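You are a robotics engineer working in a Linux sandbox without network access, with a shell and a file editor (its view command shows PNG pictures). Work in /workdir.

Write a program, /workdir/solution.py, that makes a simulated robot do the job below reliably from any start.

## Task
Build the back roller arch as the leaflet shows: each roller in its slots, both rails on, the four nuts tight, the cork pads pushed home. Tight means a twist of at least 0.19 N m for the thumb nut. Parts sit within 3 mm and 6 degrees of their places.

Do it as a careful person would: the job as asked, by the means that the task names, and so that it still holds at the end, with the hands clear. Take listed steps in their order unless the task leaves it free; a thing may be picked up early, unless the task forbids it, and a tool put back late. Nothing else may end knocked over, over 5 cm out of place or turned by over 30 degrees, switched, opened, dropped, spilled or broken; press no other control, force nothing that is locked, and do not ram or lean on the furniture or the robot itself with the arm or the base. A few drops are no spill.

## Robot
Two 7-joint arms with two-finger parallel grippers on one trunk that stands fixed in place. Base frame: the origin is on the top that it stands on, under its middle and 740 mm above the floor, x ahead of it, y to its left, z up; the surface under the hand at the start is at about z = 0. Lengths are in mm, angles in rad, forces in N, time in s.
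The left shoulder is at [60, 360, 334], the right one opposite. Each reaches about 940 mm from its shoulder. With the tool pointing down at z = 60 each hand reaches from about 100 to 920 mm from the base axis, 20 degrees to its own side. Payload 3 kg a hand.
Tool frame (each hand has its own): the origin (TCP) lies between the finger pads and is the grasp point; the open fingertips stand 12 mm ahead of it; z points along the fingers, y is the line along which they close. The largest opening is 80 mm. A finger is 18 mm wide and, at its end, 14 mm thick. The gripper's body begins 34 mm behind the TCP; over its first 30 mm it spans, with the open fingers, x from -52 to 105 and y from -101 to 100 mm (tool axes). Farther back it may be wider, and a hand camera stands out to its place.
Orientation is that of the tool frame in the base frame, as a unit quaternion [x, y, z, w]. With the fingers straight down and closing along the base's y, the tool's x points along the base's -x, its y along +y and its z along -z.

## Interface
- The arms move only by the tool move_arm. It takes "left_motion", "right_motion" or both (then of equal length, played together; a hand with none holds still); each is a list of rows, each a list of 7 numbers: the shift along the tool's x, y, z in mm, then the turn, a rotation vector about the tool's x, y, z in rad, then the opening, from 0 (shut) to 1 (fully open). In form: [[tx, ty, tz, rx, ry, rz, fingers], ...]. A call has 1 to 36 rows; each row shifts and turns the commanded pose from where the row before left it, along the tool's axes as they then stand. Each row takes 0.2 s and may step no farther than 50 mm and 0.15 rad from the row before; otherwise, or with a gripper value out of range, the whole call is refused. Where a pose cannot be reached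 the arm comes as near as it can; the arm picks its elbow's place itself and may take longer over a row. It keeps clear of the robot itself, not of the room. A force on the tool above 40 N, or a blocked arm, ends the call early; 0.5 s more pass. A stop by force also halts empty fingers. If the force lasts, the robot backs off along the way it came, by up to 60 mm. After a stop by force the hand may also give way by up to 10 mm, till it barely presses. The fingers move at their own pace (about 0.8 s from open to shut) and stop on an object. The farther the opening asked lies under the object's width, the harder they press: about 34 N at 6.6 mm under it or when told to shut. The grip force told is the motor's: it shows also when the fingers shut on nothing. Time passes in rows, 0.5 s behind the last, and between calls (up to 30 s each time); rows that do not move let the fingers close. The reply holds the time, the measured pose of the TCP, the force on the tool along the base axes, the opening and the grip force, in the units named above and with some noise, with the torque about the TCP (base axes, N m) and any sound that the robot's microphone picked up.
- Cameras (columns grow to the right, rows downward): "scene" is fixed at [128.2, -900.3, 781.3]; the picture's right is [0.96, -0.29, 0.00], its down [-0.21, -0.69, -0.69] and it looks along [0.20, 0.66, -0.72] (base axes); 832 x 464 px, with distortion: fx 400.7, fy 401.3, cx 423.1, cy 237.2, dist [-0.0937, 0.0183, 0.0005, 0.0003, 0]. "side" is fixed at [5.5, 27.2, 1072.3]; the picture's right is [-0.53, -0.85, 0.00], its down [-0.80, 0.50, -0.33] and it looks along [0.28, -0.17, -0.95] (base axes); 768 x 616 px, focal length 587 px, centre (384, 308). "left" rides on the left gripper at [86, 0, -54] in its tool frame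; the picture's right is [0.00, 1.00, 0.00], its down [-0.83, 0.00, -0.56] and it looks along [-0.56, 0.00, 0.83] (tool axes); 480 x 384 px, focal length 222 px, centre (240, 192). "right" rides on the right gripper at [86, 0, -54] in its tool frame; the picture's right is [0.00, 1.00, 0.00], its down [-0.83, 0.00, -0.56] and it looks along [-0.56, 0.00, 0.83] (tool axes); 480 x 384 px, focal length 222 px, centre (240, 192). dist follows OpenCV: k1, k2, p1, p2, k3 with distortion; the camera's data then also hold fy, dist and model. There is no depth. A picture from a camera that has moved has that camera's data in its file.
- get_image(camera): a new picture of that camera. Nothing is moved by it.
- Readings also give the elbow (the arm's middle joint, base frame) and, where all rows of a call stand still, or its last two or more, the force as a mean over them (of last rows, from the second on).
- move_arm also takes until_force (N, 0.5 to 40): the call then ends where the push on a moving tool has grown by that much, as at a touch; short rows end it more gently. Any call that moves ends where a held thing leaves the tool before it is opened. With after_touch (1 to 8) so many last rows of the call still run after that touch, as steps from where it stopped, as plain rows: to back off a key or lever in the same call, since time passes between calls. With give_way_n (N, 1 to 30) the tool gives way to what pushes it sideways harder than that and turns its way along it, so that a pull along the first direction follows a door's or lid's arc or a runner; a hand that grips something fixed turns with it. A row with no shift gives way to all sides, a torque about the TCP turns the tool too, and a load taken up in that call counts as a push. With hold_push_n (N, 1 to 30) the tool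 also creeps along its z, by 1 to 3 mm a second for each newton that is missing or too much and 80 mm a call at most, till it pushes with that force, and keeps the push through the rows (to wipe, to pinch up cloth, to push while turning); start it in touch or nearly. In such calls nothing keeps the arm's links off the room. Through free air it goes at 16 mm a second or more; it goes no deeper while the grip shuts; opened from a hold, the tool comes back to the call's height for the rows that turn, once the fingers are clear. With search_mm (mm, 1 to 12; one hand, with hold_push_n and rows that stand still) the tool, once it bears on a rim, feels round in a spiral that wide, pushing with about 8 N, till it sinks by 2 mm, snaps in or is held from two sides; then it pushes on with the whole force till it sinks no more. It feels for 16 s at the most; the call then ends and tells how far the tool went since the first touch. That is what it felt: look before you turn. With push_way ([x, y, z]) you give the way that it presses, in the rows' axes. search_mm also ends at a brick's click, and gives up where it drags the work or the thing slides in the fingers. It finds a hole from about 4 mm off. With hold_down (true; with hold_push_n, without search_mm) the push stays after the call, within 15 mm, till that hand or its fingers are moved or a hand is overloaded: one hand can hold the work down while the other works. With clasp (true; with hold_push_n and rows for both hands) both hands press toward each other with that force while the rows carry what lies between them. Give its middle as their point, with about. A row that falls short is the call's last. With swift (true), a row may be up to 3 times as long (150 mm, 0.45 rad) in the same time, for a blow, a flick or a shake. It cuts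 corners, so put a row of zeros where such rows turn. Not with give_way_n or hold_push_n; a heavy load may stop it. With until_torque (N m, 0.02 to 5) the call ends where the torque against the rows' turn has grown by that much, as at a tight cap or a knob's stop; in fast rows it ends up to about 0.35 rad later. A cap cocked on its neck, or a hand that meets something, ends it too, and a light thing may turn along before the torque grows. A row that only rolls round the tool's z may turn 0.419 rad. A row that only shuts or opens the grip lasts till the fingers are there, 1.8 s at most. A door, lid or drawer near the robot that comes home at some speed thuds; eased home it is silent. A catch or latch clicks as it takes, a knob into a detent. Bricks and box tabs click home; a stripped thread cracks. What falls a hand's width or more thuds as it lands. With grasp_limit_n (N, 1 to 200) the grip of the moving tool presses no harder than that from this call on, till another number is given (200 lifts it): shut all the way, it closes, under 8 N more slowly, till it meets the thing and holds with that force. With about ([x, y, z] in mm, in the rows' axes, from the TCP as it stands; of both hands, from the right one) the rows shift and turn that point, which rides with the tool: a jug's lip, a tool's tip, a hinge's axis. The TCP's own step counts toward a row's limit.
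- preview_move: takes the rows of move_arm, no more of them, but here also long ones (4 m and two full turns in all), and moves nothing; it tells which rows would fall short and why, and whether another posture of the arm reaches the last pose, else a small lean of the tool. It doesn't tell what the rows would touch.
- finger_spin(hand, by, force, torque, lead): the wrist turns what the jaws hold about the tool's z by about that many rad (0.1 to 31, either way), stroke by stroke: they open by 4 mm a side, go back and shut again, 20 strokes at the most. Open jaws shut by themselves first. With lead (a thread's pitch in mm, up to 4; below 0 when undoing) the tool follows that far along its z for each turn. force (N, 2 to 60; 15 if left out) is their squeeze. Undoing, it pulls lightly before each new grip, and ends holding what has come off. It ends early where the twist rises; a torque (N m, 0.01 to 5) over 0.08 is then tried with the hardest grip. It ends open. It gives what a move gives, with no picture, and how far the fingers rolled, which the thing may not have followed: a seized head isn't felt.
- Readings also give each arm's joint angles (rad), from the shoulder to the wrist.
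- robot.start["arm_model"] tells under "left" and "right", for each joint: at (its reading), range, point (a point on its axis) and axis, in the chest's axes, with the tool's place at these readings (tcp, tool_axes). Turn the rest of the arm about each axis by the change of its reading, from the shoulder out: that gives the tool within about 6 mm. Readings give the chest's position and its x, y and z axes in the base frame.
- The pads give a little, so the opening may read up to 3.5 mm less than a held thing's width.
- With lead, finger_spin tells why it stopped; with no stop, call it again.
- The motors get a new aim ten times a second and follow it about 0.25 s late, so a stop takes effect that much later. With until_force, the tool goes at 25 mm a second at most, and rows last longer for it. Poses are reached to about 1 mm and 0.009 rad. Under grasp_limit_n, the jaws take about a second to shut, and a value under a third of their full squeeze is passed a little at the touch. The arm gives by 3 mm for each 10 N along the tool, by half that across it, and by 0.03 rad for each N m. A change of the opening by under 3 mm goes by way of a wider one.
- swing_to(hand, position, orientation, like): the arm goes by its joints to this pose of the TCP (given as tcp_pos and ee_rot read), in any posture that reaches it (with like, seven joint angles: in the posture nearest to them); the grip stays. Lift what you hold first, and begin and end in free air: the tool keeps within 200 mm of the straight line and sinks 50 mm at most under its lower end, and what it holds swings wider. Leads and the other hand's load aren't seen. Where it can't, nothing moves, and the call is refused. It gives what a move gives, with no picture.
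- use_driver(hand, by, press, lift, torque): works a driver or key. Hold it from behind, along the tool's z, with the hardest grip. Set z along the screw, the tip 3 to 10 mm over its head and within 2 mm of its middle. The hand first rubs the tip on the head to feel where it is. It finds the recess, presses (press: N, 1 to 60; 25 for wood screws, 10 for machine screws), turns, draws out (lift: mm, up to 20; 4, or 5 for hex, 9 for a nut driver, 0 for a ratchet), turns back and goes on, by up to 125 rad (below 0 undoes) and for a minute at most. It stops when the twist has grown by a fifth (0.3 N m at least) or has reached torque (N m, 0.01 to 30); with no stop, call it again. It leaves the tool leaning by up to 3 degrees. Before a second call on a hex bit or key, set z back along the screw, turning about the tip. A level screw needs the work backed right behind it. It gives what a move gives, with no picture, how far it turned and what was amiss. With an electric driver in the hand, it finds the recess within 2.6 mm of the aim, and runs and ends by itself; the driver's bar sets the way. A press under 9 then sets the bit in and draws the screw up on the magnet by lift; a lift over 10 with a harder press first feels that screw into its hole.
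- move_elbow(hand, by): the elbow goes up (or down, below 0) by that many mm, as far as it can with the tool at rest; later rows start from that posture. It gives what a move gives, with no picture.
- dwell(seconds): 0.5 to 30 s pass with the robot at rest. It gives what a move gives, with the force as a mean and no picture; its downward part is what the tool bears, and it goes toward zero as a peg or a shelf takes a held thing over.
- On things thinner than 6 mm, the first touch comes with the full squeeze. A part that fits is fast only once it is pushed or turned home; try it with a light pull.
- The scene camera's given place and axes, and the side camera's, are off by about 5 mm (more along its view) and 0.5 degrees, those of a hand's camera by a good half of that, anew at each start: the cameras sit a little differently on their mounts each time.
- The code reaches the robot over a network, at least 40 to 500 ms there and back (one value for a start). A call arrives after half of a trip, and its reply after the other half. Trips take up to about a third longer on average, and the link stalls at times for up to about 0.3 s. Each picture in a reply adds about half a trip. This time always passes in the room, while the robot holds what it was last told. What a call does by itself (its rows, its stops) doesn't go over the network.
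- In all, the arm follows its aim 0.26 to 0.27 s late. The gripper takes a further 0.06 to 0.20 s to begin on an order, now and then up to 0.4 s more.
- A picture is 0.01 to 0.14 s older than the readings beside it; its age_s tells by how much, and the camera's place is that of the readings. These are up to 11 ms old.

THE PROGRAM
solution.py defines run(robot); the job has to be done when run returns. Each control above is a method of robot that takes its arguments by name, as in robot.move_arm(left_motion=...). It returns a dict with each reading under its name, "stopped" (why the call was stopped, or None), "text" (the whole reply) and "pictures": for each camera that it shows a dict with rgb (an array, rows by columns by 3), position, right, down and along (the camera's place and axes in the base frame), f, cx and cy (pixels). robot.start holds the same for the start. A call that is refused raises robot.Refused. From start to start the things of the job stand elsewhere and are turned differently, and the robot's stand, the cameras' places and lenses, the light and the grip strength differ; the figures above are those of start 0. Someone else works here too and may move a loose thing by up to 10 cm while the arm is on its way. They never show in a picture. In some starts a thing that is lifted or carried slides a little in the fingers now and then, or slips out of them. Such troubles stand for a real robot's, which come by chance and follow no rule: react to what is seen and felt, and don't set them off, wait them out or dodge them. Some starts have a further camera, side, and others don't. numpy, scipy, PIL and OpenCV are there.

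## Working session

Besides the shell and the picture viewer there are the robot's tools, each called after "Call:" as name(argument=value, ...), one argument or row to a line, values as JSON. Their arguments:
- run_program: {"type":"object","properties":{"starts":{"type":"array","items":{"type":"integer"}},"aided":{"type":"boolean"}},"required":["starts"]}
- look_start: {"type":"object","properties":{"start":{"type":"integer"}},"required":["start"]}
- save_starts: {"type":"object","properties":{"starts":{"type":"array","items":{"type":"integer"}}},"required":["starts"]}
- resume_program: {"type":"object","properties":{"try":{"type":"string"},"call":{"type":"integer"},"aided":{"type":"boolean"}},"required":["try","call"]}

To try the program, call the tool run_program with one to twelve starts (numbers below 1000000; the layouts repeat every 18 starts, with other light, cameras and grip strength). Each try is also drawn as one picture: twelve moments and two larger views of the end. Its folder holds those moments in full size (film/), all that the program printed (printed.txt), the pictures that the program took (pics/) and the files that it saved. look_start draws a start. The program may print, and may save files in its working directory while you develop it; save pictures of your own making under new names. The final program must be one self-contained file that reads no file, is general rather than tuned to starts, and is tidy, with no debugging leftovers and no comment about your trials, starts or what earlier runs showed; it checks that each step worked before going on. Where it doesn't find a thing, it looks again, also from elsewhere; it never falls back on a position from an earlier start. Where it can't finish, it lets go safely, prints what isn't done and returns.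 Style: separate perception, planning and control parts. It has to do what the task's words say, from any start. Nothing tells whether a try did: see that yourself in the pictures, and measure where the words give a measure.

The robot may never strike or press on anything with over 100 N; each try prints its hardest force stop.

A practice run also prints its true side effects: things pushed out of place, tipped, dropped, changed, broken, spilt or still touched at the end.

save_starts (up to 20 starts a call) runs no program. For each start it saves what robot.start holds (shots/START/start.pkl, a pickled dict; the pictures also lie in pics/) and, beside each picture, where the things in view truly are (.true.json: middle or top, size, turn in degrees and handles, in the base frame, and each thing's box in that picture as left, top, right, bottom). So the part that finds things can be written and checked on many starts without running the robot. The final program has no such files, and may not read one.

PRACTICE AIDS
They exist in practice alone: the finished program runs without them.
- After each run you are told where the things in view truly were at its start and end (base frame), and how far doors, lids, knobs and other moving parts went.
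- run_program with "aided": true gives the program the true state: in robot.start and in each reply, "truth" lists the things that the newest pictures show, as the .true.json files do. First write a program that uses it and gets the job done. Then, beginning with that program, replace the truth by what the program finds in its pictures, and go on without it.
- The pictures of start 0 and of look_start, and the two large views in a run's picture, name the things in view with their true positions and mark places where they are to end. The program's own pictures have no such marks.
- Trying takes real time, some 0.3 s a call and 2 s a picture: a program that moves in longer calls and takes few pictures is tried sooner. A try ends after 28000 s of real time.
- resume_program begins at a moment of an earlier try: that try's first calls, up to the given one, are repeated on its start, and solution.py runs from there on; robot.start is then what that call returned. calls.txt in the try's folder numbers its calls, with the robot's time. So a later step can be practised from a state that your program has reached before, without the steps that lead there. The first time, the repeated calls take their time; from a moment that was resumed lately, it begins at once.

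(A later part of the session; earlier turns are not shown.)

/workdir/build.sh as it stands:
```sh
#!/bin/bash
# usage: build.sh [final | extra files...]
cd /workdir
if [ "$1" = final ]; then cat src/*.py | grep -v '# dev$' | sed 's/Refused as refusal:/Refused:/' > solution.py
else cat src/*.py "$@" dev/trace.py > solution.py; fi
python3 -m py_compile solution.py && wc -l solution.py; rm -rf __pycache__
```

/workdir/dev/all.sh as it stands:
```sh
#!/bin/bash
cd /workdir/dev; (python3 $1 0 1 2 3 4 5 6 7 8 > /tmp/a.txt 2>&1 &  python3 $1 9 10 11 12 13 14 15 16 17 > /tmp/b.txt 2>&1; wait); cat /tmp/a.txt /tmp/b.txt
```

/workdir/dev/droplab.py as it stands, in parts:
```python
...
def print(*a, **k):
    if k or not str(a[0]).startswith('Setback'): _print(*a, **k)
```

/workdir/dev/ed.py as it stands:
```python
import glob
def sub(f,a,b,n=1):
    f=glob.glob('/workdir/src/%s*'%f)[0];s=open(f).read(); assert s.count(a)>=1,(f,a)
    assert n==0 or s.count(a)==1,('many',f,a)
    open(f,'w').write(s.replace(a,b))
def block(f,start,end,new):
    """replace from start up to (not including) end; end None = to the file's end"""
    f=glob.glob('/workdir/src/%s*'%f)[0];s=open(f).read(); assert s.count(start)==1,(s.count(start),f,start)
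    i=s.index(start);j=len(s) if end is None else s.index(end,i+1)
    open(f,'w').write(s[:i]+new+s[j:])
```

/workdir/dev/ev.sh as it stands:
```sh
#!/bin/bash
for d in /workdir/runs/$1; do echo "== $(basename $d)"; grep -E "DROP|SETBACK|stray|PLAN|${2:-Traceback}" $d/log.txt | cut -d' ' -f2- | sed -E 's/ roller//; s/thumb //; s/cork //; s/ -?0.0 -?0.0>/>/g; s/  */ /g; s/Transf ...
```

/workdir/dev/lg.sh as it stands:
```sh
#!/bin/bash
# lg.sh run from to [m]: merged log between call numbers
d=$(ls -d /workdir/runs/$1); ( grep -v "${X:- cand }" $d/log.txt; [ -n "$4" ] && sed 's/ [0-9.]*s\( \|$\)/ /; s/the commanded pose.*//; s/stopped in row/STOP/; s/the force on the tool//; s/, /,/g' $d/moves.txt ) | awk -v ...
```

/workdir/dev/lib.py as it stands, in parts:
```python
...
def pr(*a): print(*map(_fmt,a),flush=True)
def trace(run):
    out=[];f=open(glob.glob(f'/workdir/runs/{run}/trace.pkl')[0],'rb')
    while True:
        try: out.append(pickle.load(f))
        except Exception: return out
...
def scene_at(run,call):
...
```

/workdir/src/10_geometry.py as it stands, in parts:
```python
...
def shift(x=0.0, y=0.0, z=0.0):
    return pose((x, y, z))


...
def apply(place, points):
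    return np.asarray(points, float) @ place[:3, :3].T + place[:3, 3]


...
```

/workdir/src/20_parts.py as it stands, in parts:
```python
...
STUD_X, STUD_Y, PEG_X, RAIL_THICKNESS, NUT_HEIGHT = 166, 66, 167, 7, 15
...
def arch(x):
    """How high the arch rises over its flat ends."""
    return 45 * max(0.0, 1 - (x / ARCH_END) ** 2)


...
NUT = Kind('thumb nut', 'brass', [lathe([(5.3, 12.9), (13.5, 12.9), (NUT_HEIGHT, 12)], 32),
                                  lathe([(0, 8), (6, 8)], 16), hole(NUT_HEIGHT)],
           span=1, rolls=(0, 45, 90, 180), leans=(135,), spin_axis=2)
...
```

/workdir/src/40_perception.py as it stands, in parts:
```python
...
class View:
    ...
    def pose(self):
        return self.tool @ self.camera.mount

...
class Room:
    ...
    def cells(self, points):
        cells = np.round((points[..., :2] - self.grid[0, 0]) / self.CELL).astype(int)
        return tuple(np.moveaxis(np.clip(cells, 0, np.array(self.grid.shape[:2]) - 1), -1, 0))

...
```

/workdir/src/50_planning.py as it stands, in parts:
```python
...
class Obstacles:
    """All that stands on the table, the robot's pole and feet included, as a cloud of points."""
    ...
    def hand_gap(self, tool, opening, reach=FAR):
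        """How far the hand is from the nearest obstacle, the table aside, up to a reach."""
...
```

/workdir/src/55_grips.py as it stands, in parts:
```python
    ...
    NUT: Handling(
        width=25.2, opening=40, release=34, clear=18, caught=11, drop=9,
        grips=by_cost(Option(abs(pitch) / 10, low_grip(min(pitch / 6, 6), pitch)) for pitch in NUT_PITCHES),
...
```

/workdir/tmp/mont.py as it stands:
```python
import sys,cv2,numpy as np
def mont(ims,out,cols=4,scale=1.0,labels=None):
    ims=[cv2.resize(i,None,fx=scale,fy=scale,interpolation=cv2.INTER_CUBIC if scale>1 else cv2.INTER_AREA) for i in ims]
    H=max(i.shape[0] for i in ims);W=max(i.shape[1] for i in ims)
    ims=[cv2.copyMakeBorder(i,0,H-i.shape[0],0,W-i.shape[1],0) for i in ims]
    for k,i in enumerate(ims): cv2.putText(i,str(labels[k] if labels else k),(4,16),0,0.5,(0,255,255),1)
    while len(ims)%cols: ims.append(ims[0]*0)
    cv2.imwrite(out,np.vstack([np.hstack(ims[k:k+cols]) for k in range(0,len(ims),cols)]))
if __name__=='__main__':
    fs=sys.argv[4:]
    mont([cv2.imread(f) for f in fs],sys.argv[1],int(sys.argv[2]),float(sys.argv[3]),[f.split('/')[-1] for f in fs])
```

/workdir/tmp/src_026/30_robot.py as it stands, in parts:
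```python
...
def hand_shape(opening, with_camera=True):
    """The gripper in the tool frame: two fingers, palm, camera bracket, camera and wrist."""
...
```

View /workdir/tmp/m.png

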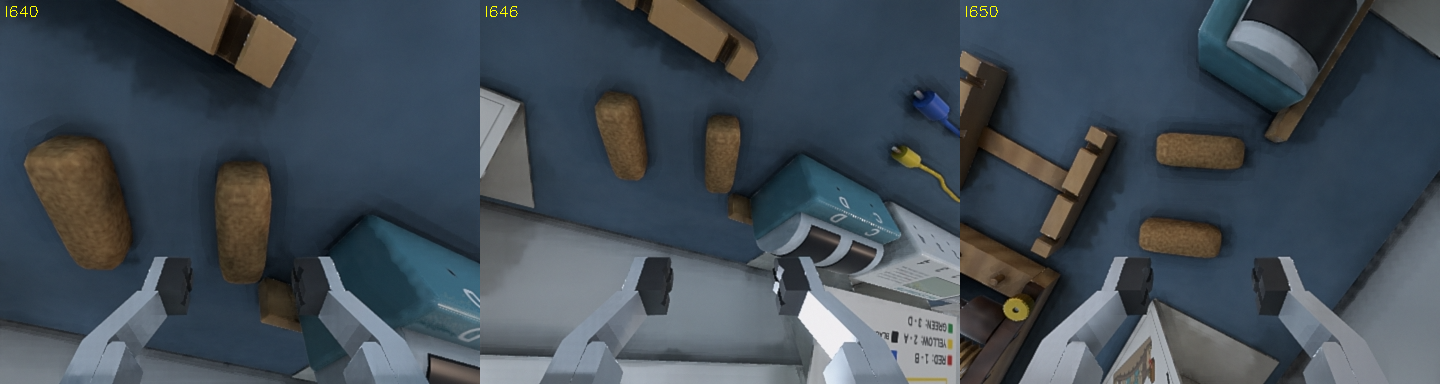

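```bash
cd /workdir && sed -n '/^class Room/,/^class Scene/p' src/40_perception.py; sed -n '/^class Obstacles/,/^class ArmPlanner/p' src/50_planning.py; cat dev/t50.py; grep -n "^def " dev/lib.py
```

```text
class Room:
    """The table top and whatever stands on it that has no model: a map of heights, carved by the views.

    Beyond the table's far edge there is taken to be a wall, from which a sill may jut out.
    """
    CELL, TALL, SILL = 6.0, 700.0, 28.0

    def __init__(self, views, bodies):
        sweep = Sweep(views, WHOLE_TABLE, bodies, self.CELL)
        x, y = np.meshgrid(sweep.xs, sweep.ys, indexing='ij')
        self.grid, ground = np.dstack([x, y]), sweep.layer('table', 0)
        taken = np.zeros(ground.shape, bool)
        for body in bodies:
            taken[self.cells(body.cloud)] = True
        taken = ndimage.binary_dilation(taken, iterations=2)
        labels = ndimage.label(broad(ground > 0.5, 5))[0]
        sizes = np.bincount(labels[labels > 0], minlength=1)
        table = sizes[labels] > sizes.max() / 5
        nearest, farthest = x.min(0, where=table, initial=1e4), x.max(0, where=table, initial=0)
        self.beyond = x > np.percentile(farthest[farthest > farthest.max() - 70], 20)
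        self.on_table = ((x > np.percentile(nearest, 20) + 20) & ~self.beyond
                         & (y > np.median(y.min(1, where=table, initial=0)) + 20))
        strange = ((ground < 0.08) | ((ground < 0.25) & (x > 500))) & self.on_table & ~taken
        bulky = broad(ndimage.binary_closing(broad(strange, 3), iterations=3) | strange, 5)
        self.heights = np.maximum(self.carve(sweep, bulky, table), 15 * broad(strange, 2))
        self.heights[self.beyond] = self.TALL
        self.bare = ndimage.binary_erosion(((ground > 0.4) | taken) & self.on_table, iterations=2)

    def cells(self, points):
        cells = np.round((points[..., :2] - self.grid[0, 0]) / self.CELL).astype(int)
        return tuple(np.moveaxis(np.clip(cells, 0, np.array(self.grid.shape[:2]) - 1), -1, 0))

    def carve(self, sweep, standing, table):
        """Each cell's column rises until a view sees the table or a known thing through it."""
        heights = np.zeros(standing.shape)
        for z in (20, 40, 60, 80, 100, 130, 170):
            heights[standing] = z
            for (view, _), (shown, cover, depth) in zip(sweep.views, sweep.warps('table', z)):
                below = view.eye[:2] + (self.grid - view.eye[:2]) * view.eye[2] / max(view.eye[2] - z, 1)
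                through = (depth > 30) & (cover < min(z, 90)) & ((cover > 0) | (shown > 0.9) & table[self.cells(below)])
                standing = standing & ~broad(through, 3)
        heights[standing] = np.clip(lid(self.grid[standing, 0]), 200, self.TALL)
        return ndimage.grey_closing(heights, 7) * (heights > 0)

    def explain(self, body):
        """Takes a body that was found later off the map."""
        taken = np.zeros(self.heights.shape, bool)
        taken[self.cells(body.cloud)] = True
        self.heights[ndimage.binary_dilation(taken, iterations=3) & (self.heights < 70)] = 0
        vars(self).pop('cloud', None)

    def is_on_table(self, points):
        return self.on_table[self.cells(points)].all()

    def is_free(self, points):
        return not self.heights[self.cells(points)].any()

    def is_bare(self, points):
        return self.bare[self.cells(points)].all()

    @cached_property
    def cloud(self):
        beside = ndimage.minimum_filter(self.heights, 3)
        low = (self.heights > 0) & (self.heights < self.TALL)
        points = [np.c_[self.grid[low], self.heights[low]]]
        for z in (*range(6, 130, 8), *range(130, int(self.TALL), 20)):
            faces = (beside < z) & (z < self.heights)
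            jutting = self.grid[faces & self.beyond & (z > 90)] - (self.SILL, 0)
            points += [np.c_[wall, np.full(len(wall), z)] for wall in (self.grid[faces], jutting)]
        return np.vstack(points)


def lid(x):
    """How high anything is taken to stand at most, so far ahead of the robot."""
    return np.interp(x, (440, 660, 680), (100, 400, 900))


def unseen_room():
    """The lid as a cloud of points, to keep above until the table has been seen."""
    grid = np.mgrid[-100:900:20, -1100:900:20].reshape(2, -1).T
    return np.c_[grid, lid(grid[:, 0])]


class Scene:
class Obstacles:
    """All that stands on the table, the robot's pole and feet included, as a cloud of points."""

    def __init__(self, clouds):
        points = np.vstack([ball[:3] + ball[3] * GLOBE for ball in POLE] + mirrored([COLLAR], 1) + clouds)
        self.tree = cKDTree(points, balanced_tree=False)
        self.by_y = np.ascontiguousarray(points[np.argsort(points[:, 1])].T, np.float32)

    def gaps(self, points, reach=FAR):
        """How far each point is from the nearest obstacle, the table aside, up to a reach."""
        return np.minimum(self.tree.query(points, distance_upper_bound=reach)[0], reach)

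    def hand_gap(self, tool, opening, reach=FAR):
        """How far the hand is from the nearest obstacle, the table aside, up to a reach."""
        hand, gap = hand_shape(round(opening)), reach
        corners = apply(tool, hand.corners)
        low, high = np.float32(corners.min(0) - reach), np.float32(corners.max(0) + reach)
        near = self.by_y[:, slice(*np.searchsorted(self.by_y[1], (low[1], high[1])))]
        near = near[:, (near[2] > low[2]) & (near[2] < high[2]) & (near[0] > low[0]) & (near[0] < high[0])]
        near = tool[:3, :3].T @ (near - tool[:3, 3:])
        for piece, planes in zip(hand.pieces, hand.planes):
            some = near
            for axis, (low, high) in enumerate(zip(piece.min(0) - gap, piece.max(0) + gap)):
                some = some[:, (some[axis] > low) & (some[axis] < high)]
            gap = (planes[:, :3] @ some + planes[:, 3:]).max(0).min(initial=gap)
            if gap < 0:
                break
        return gap


def hand_floor(tool, opening):
    """The height of the hand's lowest point."""
    return apply(tool, hand_shape(round(opening)).corners)[:, 2].min()


def ball_gaps(these, those):
    """The least gap between two sets of balls, each (..., count, 4)."""
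    these, those = these[..., :, None, :], those[..., None, :, :]
    return (length(these[..., :3] - those[..., :3]) - these[..., 3] - those[..., 3]).min((-1, -2))


def as_balls(points):
    return np.c_[points, np.zeros(len(points))]


class ArmPlanner:
from lib import *
run,call,name=sys.argv[1],int(sys.argv[2]),sys.argv[3]
S=scene_at(run,call);arms=loadscene(0)[1];F={s:[] for s in SIDES};K=KIND[name]
cv2.imwrite("../tmp/m%s.png"%os.environ.get("N",""),topview(S,0.4,[b.cloud for b in S.loose(K)]))
for b in S.loose(K):
    P=PartPlanner(S,arms,F,b,S.free_seats(K));pr(b,P.room_around(b.pose))
    for n,f in (('direct',lambda:P.direct(b.pose)),('aside',P.aside),('rescue',lambda:P.rescue(b.pose)),('shove',P.shove)):
        t=time.time();p=f();pr('  ',n,p and p.cost,time.time()-t)
9:def _fmt(a):
16:def note(*a):
19:def pr(*a): print(*map(_fmt,a),flush=True)
20:def trace(run):
27:def truebody(t):
30:def truths(T):
37:def shots(T):
45:def mkviews(T,cams=None):
52:def overlay(v,bodies,sc=2):
63:def loadscene(i):
66:def topview(S,sc=0.33,extra=()):
73:def scene_at(run,call):
86:def armsof(T):
88:def state_at(T,call):
93:def views_of(run,lo,hi,call=None):
97:def hardcase(a):
103:def show(p):
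```

```bash
cd /workdir/dev && cat > t54.py <<'EOF'
from lib import *
run,call=sys.argv[1],int(sys.argv[2])
S=scene_at(run,call);T=trace(run);r=T[call][2];side=sys.argv[3]
tool=pose(r[side+'_tcp_pos'],Rotation.from_quat(r[side+'_ee_rot']).as_matrix())
O=Obstacles([S.room.cloud]);pr(tool,[O.hand_gap(shift(z=d)@tool,46) for d in (0,-10,-22)])
R=S.room;i,j=R.cells(tool[:3,3])
np.set_printoptions(linewidth=250)
print('y',R.grid[0,j:j+30:2,1].astype(int))
for k in range(i-12,i+26,2): print(int(R.grid[k,0,0]),R.heights[k,j:j+30:2].astype(int))
for p in hand_shape(46).pieces:
    q=apply(tool,p);pr(q.min(0).round(),q.max(0).round())
EOF
python3 t54.py 031_start128 642 left
```

```text
<461.9 409.3 35.2|26.3 0.0 0.4> [2.86 2.86 2.86]
y [408 420 432 444 456 468 480 492 504 516 528 540 552 564 576]
390 [0 0 0 0 0 0 0 0 0 0 0 0 0 0 0]
402 [0 0 0 0 0 0 0 0 0 0 0 0 0 0 0]
414 [0 0 0 0 0 0 0 0 0 0 0 0 0 0 0]
426 [0 0 0 0 0 0 0 0 0 0 0 0 0 0 0]
438 [  0   0   0   0   0   0   0   0   0 200 200 200 200 200 200]
450 [  0   0   0   0   0   0   0   0 200 200 200 200 200 200 200]
462 [  0   0   0   0   0   0   0   0 170 170 170 170 200 200 200]
474 [  0   0   0   0   0   0   0   0 170 170 170 170 200 200 200]
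486 [  0   0   0   0   0   0   0   0 170 170 170 170 200 200 200]
498 [  0   0   0   0   0   0   0   0   0 130 130 130 130 130 200]
510 [  0   0   0   0   0   0   0   0 130 130 130 130 130 130 200]
522 [  0   0   0   0   0   0   0   0 100 100 100 100 100 100 100]
534 [ 0  0  0  0  0  0  0 80 80 80 80 80 80 80 80]
546 [ 0  0  0  0  0  0 15 60 60 60 60 60 60 60 60]
558 [ 0  0  0  0  0  0 15 40 40 40 60 60 60 60 60]
570 [ 0  0  0  0  0  0  0 20 20 40 40 40 40  0 40]
582 [ 0  0  0  0  0  0  0  0  0  0  0  0  0  0 20]
594 [0 0 0 0 0 0 0 0 0 0 0 0 0 0 0]
606 [0 0 0 0 0 0 0 0 0 0 0 0 0 0 0]
[430. 425.  23.] [461. 460.  70.]
[463. 359.  23.] [494. 393.  69.]
[398. 307.  69.] [526. 510. 156.]
[455. 395.  78.] [516. 446. 120.]
[359. 350.  71.] [471. 427. 135.]
```

```bash
cd /workdir/dev && cat > t55.py <<'EOF'
from lib import *
for run,call,side in (('031_start137',708,'right'),('031_start129',509,'right')):
    S=scene_at(run,call);T=trace(run);r=T[call][2]
    tool=pose(r[side+'_tcp_pos'],Rotation.from_quat(r[side+'_ee_rot']).as_matrix())
    for b in S.bodies:
        if b.kind is NUT: continue
        O=Obstacles([b.cloud]);g=[O.hand_gap(tool,o) for o in (25,30,32,34,37)]
        if min(g)<6: pr(b,g)
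pr([(x,arch(x)+RAIL_THICKNESS) for x in range(120,170,5)])
EOF
python3 t55.py; cd ..; grep -c "passed its limit" runs/02[5-9]*/moves.txt runs/03*/moves.txt | grep -v ":0"; grep -h "passed its limit" runs/02[5-9]*/moves.txt runs/030*/moves.txt | cut -c1-140
```

```text
frame<355.3 -357.5 -0.0|-89.8 -0.0 -0.0> [6.75 6.34 5.69 5.03 4.68]
rail<289.3 -357.6 30.0|-89.8 -0.0 -0.0> [2.46 1.22 1.22 1.01 -0.24]
frame<325.3 -182.8 -0.0|-89.3 -0.0 -0.0> [7.63 7.63 6.79 6.16 5.60]
rail<259.3 -183.7 30.0|-89.3 -0.0 -0.0> [2.69 2.08 1.61 1.61 1.26]
[[120 21.18] [125 18.56] [130 15.83] [135 12.99] [140 10.05] [145 7.00] [150 7.00] [155 7.00] [160 7.00] [165 7.00]]
runs/026_start84/moves.txt:1
runs/026_start87/moves.txt:1
runs/028_start104/moves.txt:1
runs/031_start128/moves.txt:1
runs/031_start129/moves.txt:1
runs/031_start137/moves.txt:1
976 #582 move_ r 1 <288.2 -7.7 56.6|-24.0 -0.1 0.0> F [-0.9, 0.9, 2.1] M [0.03, 0.0, -0.06] gap 36.1 2.5s stopped in row 1 (right hand): the
972 #569 move_ r 1 <278.8 -119.7 57.0|6.9 -0.1 0.1> F [-0.4, 0.8, 0.6] M [-0.04, 0.0, 0.0] gap 37.9 1.9s stopped in row 1 (right hand): the 
597 #324 move_ r 1 <343.1 -4.4 56.7|16.8 0.0 -0.2> F [-0.2, 0.5, 0.8] M [0.01, 0.01, 0.01] gap 38.2 0.7s stopped in row 1 (right hand): the 
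```

```bash
cd /workdir && dev/ev.sh "031_start12[89]" | grep -B2 -A2 -E "SETBACK|==" | cut -c1-150; tail -qn1 runs/031*/log.txt
```

```text
== 031_start128
#51 PLAN ridged<407 -418 18|-51> right <407 -418 18|-51> -> [-80. 0.] <323 -59 55|178> 0.42
#57 SETBACK something has been moved
#72 stray ridged<458 -425 18|77> tilt 0.00 q0.72 s0.1 ERR [ 0.5 0 -0. ] yaw -0.3 tilt 152
#72 PLAN ridged<458 -425 18|77> right <458 -425 18|77> -> [-80. 0.] <323 -59 55|178> 0.34
--
#239 PLAN rail<462 29 0|84> left <464 51 54|-95> -> [ 0. 66.] <260 44 95|-91> 6.26
#290 PLAN rail<218 19 0|-90> right <215 41 53|-90 -0 21> -> [ 0. -66.] <393 -3 95|88 0 21> 10.80
#315 SETBACK a rail would not go onto its seat
#315 PLAN rail<386 17 65|87 -0 5> right None -> [ 0. -66.] <392 -1 94|89 -1 14> 6.18
#342 PLAN nut<530 -332 -0|-1> right <530 -332 13|-1> -> [166. -66.] <396 184 59|88> 1.60
--
#560 PLAN nut<551 -252 -0|-2> left <551 -252 13|42> -> [-166. 66.] <253 -143 59|88> 2.47
#635 PLAN pad<482 419 -0|26> left <461 408 13|26> -> aside <426 -210 16|0> 12.48
#643 SETBACK a pad could not be gripped
#662 stray pad<482 420 0|26> tilt 0.00 q0.82 s0.1 ERR [0.6 0. 0.2] yaw 0.2 tilt 0
#662 PLAN pad<512 322 0|22> left <490 313 13|22> -> aside <426 -210 16|0> 11.77
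--
#747 stray pad<451 404 0|26> tilt 0.00 q0.76 s0.1 ERR [-0.3 0 0.2] yaw -0.4 tilt 0
#747 PLAN pad<451 404 0|26> left <451 404 14|26> -> [-167. 0.] <318 -146 44|177> 2.68
== 031_start129
#51 PLAN ridged<286 236 18|-94> right <286 236 18|-94> -> [0. 0.] <325 -182 69|0> 0.75
#78 PLAN ridged<270 -571 24|0> right <270 -571 24|0 -0 8> -> [-80. 0.] <324 -102 55|0 0 -8> 1.94
--
#253 PLAN smooth<355 134 18|-79> left <341 204 22|-79> -> aside <324 237 25|60 0 8> 17.94
#274 PLAN smooth<360 300 18|60> left <360 300 18|60> -> [120. 0.] <327 -302 38|-179 -0 -16> 4.02
#288 SETBACK the frame or the part in the fingers has shifted
#288 PLAN smooth<326 -302 138|-177 -7 -16> left None -> [120. 0.] <325 -302 39|3 7 16> 5.63
#291 SETBACK the frame or the part in the fingers has shifted
#291 PLAN smooth<326 -300 134|2 8 16> left None -> [120. 0.] <329 -303 43|-178 -0 -16> 5.45
#303 PLAN rail<197 -176 0|-86> left <198 -198 53|93 0 -6> -> [ 0. 66.] <391 -159 95|-89 -0 -6> 6.39
--
#630 PLAN nut<570 150 0|0> left <570 150 13|-45> -> [166. -66.] <260 -349 59|-119> 3.86
#742 PLAN pad<464 167 -0|-76> left <464 167 14|-76> -> [-167. 0.] <324 -17 44|-179> 2.43
#754 SETBACK a pad slipped
#774 stray pad<476 180 -0|88> tilt 0.00 q0.66 s0.1 ERR [-0.3 -0 0.1] yaw 0.5 tilt 0
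#774 PLAN pad<476 180 -0|88> right <476 180 14|88> -> [-167. 0.] <324 -17 44|-179> 2.58
1518 #830 real 1363.18 cpu 159.73
1664 #909 real 1522.42 cpu 226.25
1406 #791 real 1151.35 cpu 98.89
1485 #844 real 1259.47 cpu 103.22
1619 #840 real 1358.90 cpu 110.69
1680 #983 real 1516.47 cpu 180.86
1756 #948 real 1532.79 cpu 176.08
1631 #738 real 1337.70 cpu 114.78
1484 #721 real 1314.98 cpu 114.33
1725 #987 real 1522.44 cpu 224.71
1885 #983 real 1544.49 cpu 136.17
1492 #827 real 1418.84 cpu 176.67
```

```bash
cd /workdir && dev/lg.sh "031_start129" 275 303 | cut -c1-200; echo; dev/lg.sh "031_start128" 291 341 | cut -c1-200
```

```text
#278 fit smooth<359.2 299.5 18.0|60.2> [0.96 0.24] sup 0.51 s 0.17 ERR [-0.8 0.5 -0. ] yaw 0.2 tilt 11
#288 nudged 0.33 0.55
#288 fit smooth<326.1 -302.0 138.8|-177.3 -7.6 -16.1> [0.67 7.51] sup 0.55 s 2.44 ERR [ 0.1 -1. 3.8] yaw 1.7 tilt 1
#288 fit frame<325.0 -182.5 -0.0|-89.3> [0.70 0.03] sup 0.64 s 0.08 ERR [ 0. -0.5 1.4]
#288 SETBACK the frame or the part in the fingers has shifted
#288 PLAN smooth<326.1 -302.0 138.8|-177.3 -7.6 -16.1> left None -> [120. 0.] <325.9 -302.3 39.1|3.0 7.3 16.1> 5.63
#291 fit smooth<326.5 -300.5 134.6|2.8 8.0 16.1> [4.85 8.19] sup 0.83 s 1.55 ERR [ 0.5 0.5 -0.4] yaw 4.8 tilt 32
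#291 fit frame<325.6 -182.0 -0.0|-89.3> [0.78 0.01] sup 0.66 s 0.07 ERR [ 0.6 -0. 1.4]
#291 SETBACK the frame or the part in the fingers has shifted
#291 PLAN smooth<326.5 -300.5 134.6|2.8 8.0 16.1> left None -> [120. 0.] <329.2 -303.2 43.4|-178.9 -0.5 -16.0> 5.45
#294 fit smooth<326.8 -301.9 138.9|-179.4 -0.1 -15.9> [0.14 0.15] sup 0.89 s 1.51 ERR [-0.2 0.1 -1.1] yaw -0.4 tilt 1
#294 fit frame<325.3 -182.5 -0.0|-89.2> [0.57 0.03] sup 0.66 s 0.08 ERR [ 0.3 -0.5 1.4]
#297 fit smooth<327.5 -303.1 80.8|-179.3 -0.3 -15.9> [0.17 0.32] sup 0.89 s 1.51 ERR [-0.5 -0.1 -1.2] yaw -0.3 tilt 1
#297 fit frame<325.4 -182.6 -0.0|-89.3> [0.12 0.03] sup 0.71 s 0.16 ERR [ 0.4 -0.6 1.4]
#299 lowered [0.96] False
#303 fit frame<325.3 -182.4 -0.0|-89.2> [0.21 0.04] sup 0.66 s 0.14 ERR [ 0.3 -0.4 1.4]
#303 nudged 0.55 0.54
#303 fit smooth<327.4 -302.4 37.7|0.9 0.1 0.5> [0.72 0.52] sup 0.55 s 0.56 ERR [ 0.4 -0.4 0.7]
#303 seat error [0.72 0.18]
#303 PLAN rail<197.7 -176.3 0.0|-86.4> left <198.4 -198.3 53.9|93.6 0.0 -6.0> -> [ 0. 66.] <391.7 -159.5 95.9|-89.2 -0.0 -6.0> 6.39

#294 fit rail<218.0 18.3 0.0|-90.1> [1.40 0.05] sup 0.63 s 0.51 ERR [ 0. -1.7 -0. ]
#304 fit rail<392.5 16.0 142.4|88.5 2.6 0.5> [2.42 2.32] sup 0.68 s 1.50 ERR [1.7 1.2 0.4] yaw 0.5 tilt 4
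#304 fit frame<325.8 20.8 -0.0|88.4> [0.42 0.10] sup 0.59 col None spr 0.18 ERR [-0.2 -0.2 1.4]
#314 fit rail<386.4 17.8 65.4|87.7 -0.8 5.7> [5.17 6.07] sup 0.69 s 0.62 ERR [0. 0.3 0.3] yaw -0.3 tilt 6
#314 fit frame<325.6 20.5 -0.0|88.4> [0.37 0.04] sup 0.71 s 0.09 ERR [-0.4 -0.5 1.4]
#315 SETBACK a rail would not go onto its seat
#315 PLAN rail<386.4 17.8 65.4|87.7 -0.8 5.7> right None -> [ 0. -66.] <392.1 -1.7 94.5|89.2 -1.5 14.8> 6.18
#320 fit rail<391.4 18.9 142.1|88.4 0.1 0.3> [0.34 0.33] sup 0.84 s 1.21 ERR [ 0.5 -0.1 0.1]
#320 fit frame<325.8 20.7 -0.0|88.3> [0.33 0.05] sup 0.55 col None spr 0.19 ERR [-0.2 -0.3 1.4]
#330 fit rail<391.5 17.9 65.9|88.5 0.0 -0.2> [0.17 0.23] sup 0.62 s 0.66 ERR [ 0.4 -0.1 -0.1] yaw 0.5 tilt 0
#330 fit frame<325.7 20.4 -0.0|88.5> [0.32 0.11] sup 0.68 s 0.10 ERR [-0.3 -0.6 1.4] yaw 0.5 tilt 0
#336 nudged 0.59 0.59
#336 fit rail<392.0 18.4 42.1|88.9 1.3 0.2> [0.82 1.43] sup 0.59 s 0.87 ERR [0.1 0.1 1.1] yaw 0.9 tilt 0
#336 lowered [15.96 8.31] False
```

```bash
cd /workdir/dev && cat > e1.py <<'EOF'
from ed import *
sub('55', "width=25.2, opening=40, release=34,", "width=25.2, opening=40, release=32,")
sub('40', """        beside = ndimage.minimum_filter(self.heights, 3)
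        low = (self.heights > 0) & (self.heights < self.TALL)
        points = [np.c_[self.grid[low], self.heights[low]]]
        for z in (*range(6, 130, 8), *range(130, int(self.TALL), 20)):
            faces = (beside < z) & (z < self.heights)
""", '''        """Points on the tops and sides of the map's things. Those that are tall may overhang a little."""
        low = (self.heights > 0) & (self.heights < self.TALL)
        points = [np.c_[self.grid[low], self.heights[low]]]
        for z in (*range(6, 130, 8), *range(130, int(self.TALL), 20)):
            solid = (self.heights > z) | ndimage.maximum_filter(low & (self.heights > z > 40), 3)
            faces = solid & ~ndimage.minimum_filter(solid, 3)
'''.replace("(self.heights > z > 40), 3)", "(self.heights > z), 5 if z > 40 else 1)"))
EOF
python3 e1.py; rm e1.py; cd ..; ./build.sh; cd dev; python3 t54.py 031_start128 642 left | head -1; cd ..; timeout 570 dev/all.sh t23.py > /tmp/all23.txt 2>&1 ; cut -c1-220 /tmp/all23.txt
```

```text
2774 solution.py
<461.9 409.3 35.2|26.3 0.0 0.4> [-12.79 -12.79 -12.79]
0 |rid r0 r2 r6 |bal l4 r6 |smo r4 l11 |rai l6 shr100 l9 |thu r1 r2 r2 asr8 [rput m25 n4] l2 |cor r4 r7 48s routes 12s 42 91
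1 |rid r0 r2 r6 |bal r3 r6 |smo r4 l4 |rai l9 shr40 l9 |thu r1 r2 r2 asl13 [lput m25 n2] l3 |cor l2 shr80 l3 [lpick m25 n3] 54s routes 12s 42 91
2 |rid r0 l1 l2 [lput m25 n2] |bal l3 r4 |smo r4 r8 |rai l6 r11 |thu r2 r2 r2 l2 |cor asl12 [lput m14 n2] l3 [lput m14 n2] shl40 l4 [lpick m25 n2] 42s routes 14s 39 83
3 |rid r1 r2 r11 |bal l3 l10 |smo l4 r9 |rai l6 l9 |thu r1 r2 r2 asr12 l4 |cor l2 l3 43s routes 11s 38 78
4 |rid l1 r2 r3 |bal l3 l4 |smo r4 r5 |rai r6 shr60 r8 |thu r1 r2 r6 [rpick m25 n3] [rput m25 n3] asl12 l3 |cor l3 l3 42s routes 13s 37 83
5 |rid r0 l3 r7 |bal l5 asl15 [lpick m25 n2] l3 |smo r4 r6 |rai l6 asr24 asr24 shr220 r6 |thu r1 r1 r2 asr8 l2 |cor r6 asl13 l3 91s routes 13s 51 108
6 |rid r1 l1 r5 |bal l5 [lput m14 n2] r7 |smo l4 r6 |rai shl40 l6 shr20 l10 |thu r1 r2 r2 shr20 asr28 r16 |cor r3 r6 96s routes 12s 46 86
7 |rid r0 r2 r10 |bal r4 l4 |smo r4 l4 |rai l6 shr140 l8 |thu r1 r2 r2 [rput m25 n2] l3 |cor r3 [rpick m25 n3] [rput m25 n2] r5 51s routes 13s 40 87
8 |rid r0 r2 r7 |bal l3 l6 |smo l4 r6 |rai l7 shr140 l8 |thu r1 r2 r2 asr18 l2 |cor r3 r5 59s routes 13s 42 90
9 |rid r0 r1 l7 |bal r5 l7 |smo l4 r6 |rai l6 shr120 l7 [lput m25 n3] |thu r1 r2 r2 asr10 l2 |cor l2 r6 48s routes 11s 44 97
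10 |rid r0 r1 r4 |bal r5 asr15 r3 |smo r4 l4 |rai l10 shr80 l7 |thu r1 r2 asr13 r2 asr18 l4 |cor asl10 l2 shr80 l3 63s routes 16s 48 103
11 |rid r1 r2 l2 |bal r4 r4 |smo r4 r4 |rai shl100 l6 asl26 shr280 l6 |thu r2 r2 asr10 l2 asr21 r12 |cor l3 asr13 r2 92s routes 12s 51 104
12 |rid r1 r8 shr80 r6 |bal l4 l4 |smo r4 r7 |rai l7 shr120 l7 |thu r1 r1 r2 asr8 l2 |cor l3 l3 53s routes 11s 42 90
13 |rid r0 r1 l2 |bal l3 l5 |smo r4 r9 |rai shr20 l6 shr20 l7 |thu r1 r2 r2 l3 |cor shl40 l3 shl20 [l m25 n2] l3 [lpick m25 n3] 52s routes 11s 42 89
14 |rid r1 r1 r10 |bal l3 l6 |smo r5 r10 |rai r6 l6 |thu r1 r2 r2 asr7 l2 |cor l2 l3 40s routes 10s 38 72
15 |rid r1 r2 r3 |bal r4 r5 |smo r4 r5 |rai asl16 r6 shr140 l7 |thu r1 r2 r2 r15 |cor l3 shl40 r4 75s routes 15s 41 85
16 |rid r1 l4 [lput m25 n2] r7 |bal l4 l6 |smo r4 r8 |rai r6 l7 |thu r1 r2 r6 asr14 l2 |cor r3 l10 49s routes 11s 42 91
17 |rid r0 r4 r9 |bal l3 l11 |smo l4 r7 |rai l6 shr80 l7 |thu r1 r2 r6 asr7 l2 |cor r3 l5 62s routes 14s 43 90Traceback (most recent call last):
  File "/workdir/dev/t54.py", line 11, in <module>
    q=apply(tool,p);pr(q.min(0).round(),q.max(0).round())
                    ~~^^^^^^^^^^^^^^^^^^^^^^^^^^^^^^^^^^^
  File "/workdir/dev/lib.py", line 19, in pr
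    def pr(*a): print(*map(_fmt,a),flush=True)
                ~~~~~^^^^^^^^^^^^^^^^^^^^^^^^^
BrokenPipeError: [Errno 32] Broken pipe
Exception ignored on flushing sys.stdout:
BrokenPipeError: [Errno 32] Broken pipe
```

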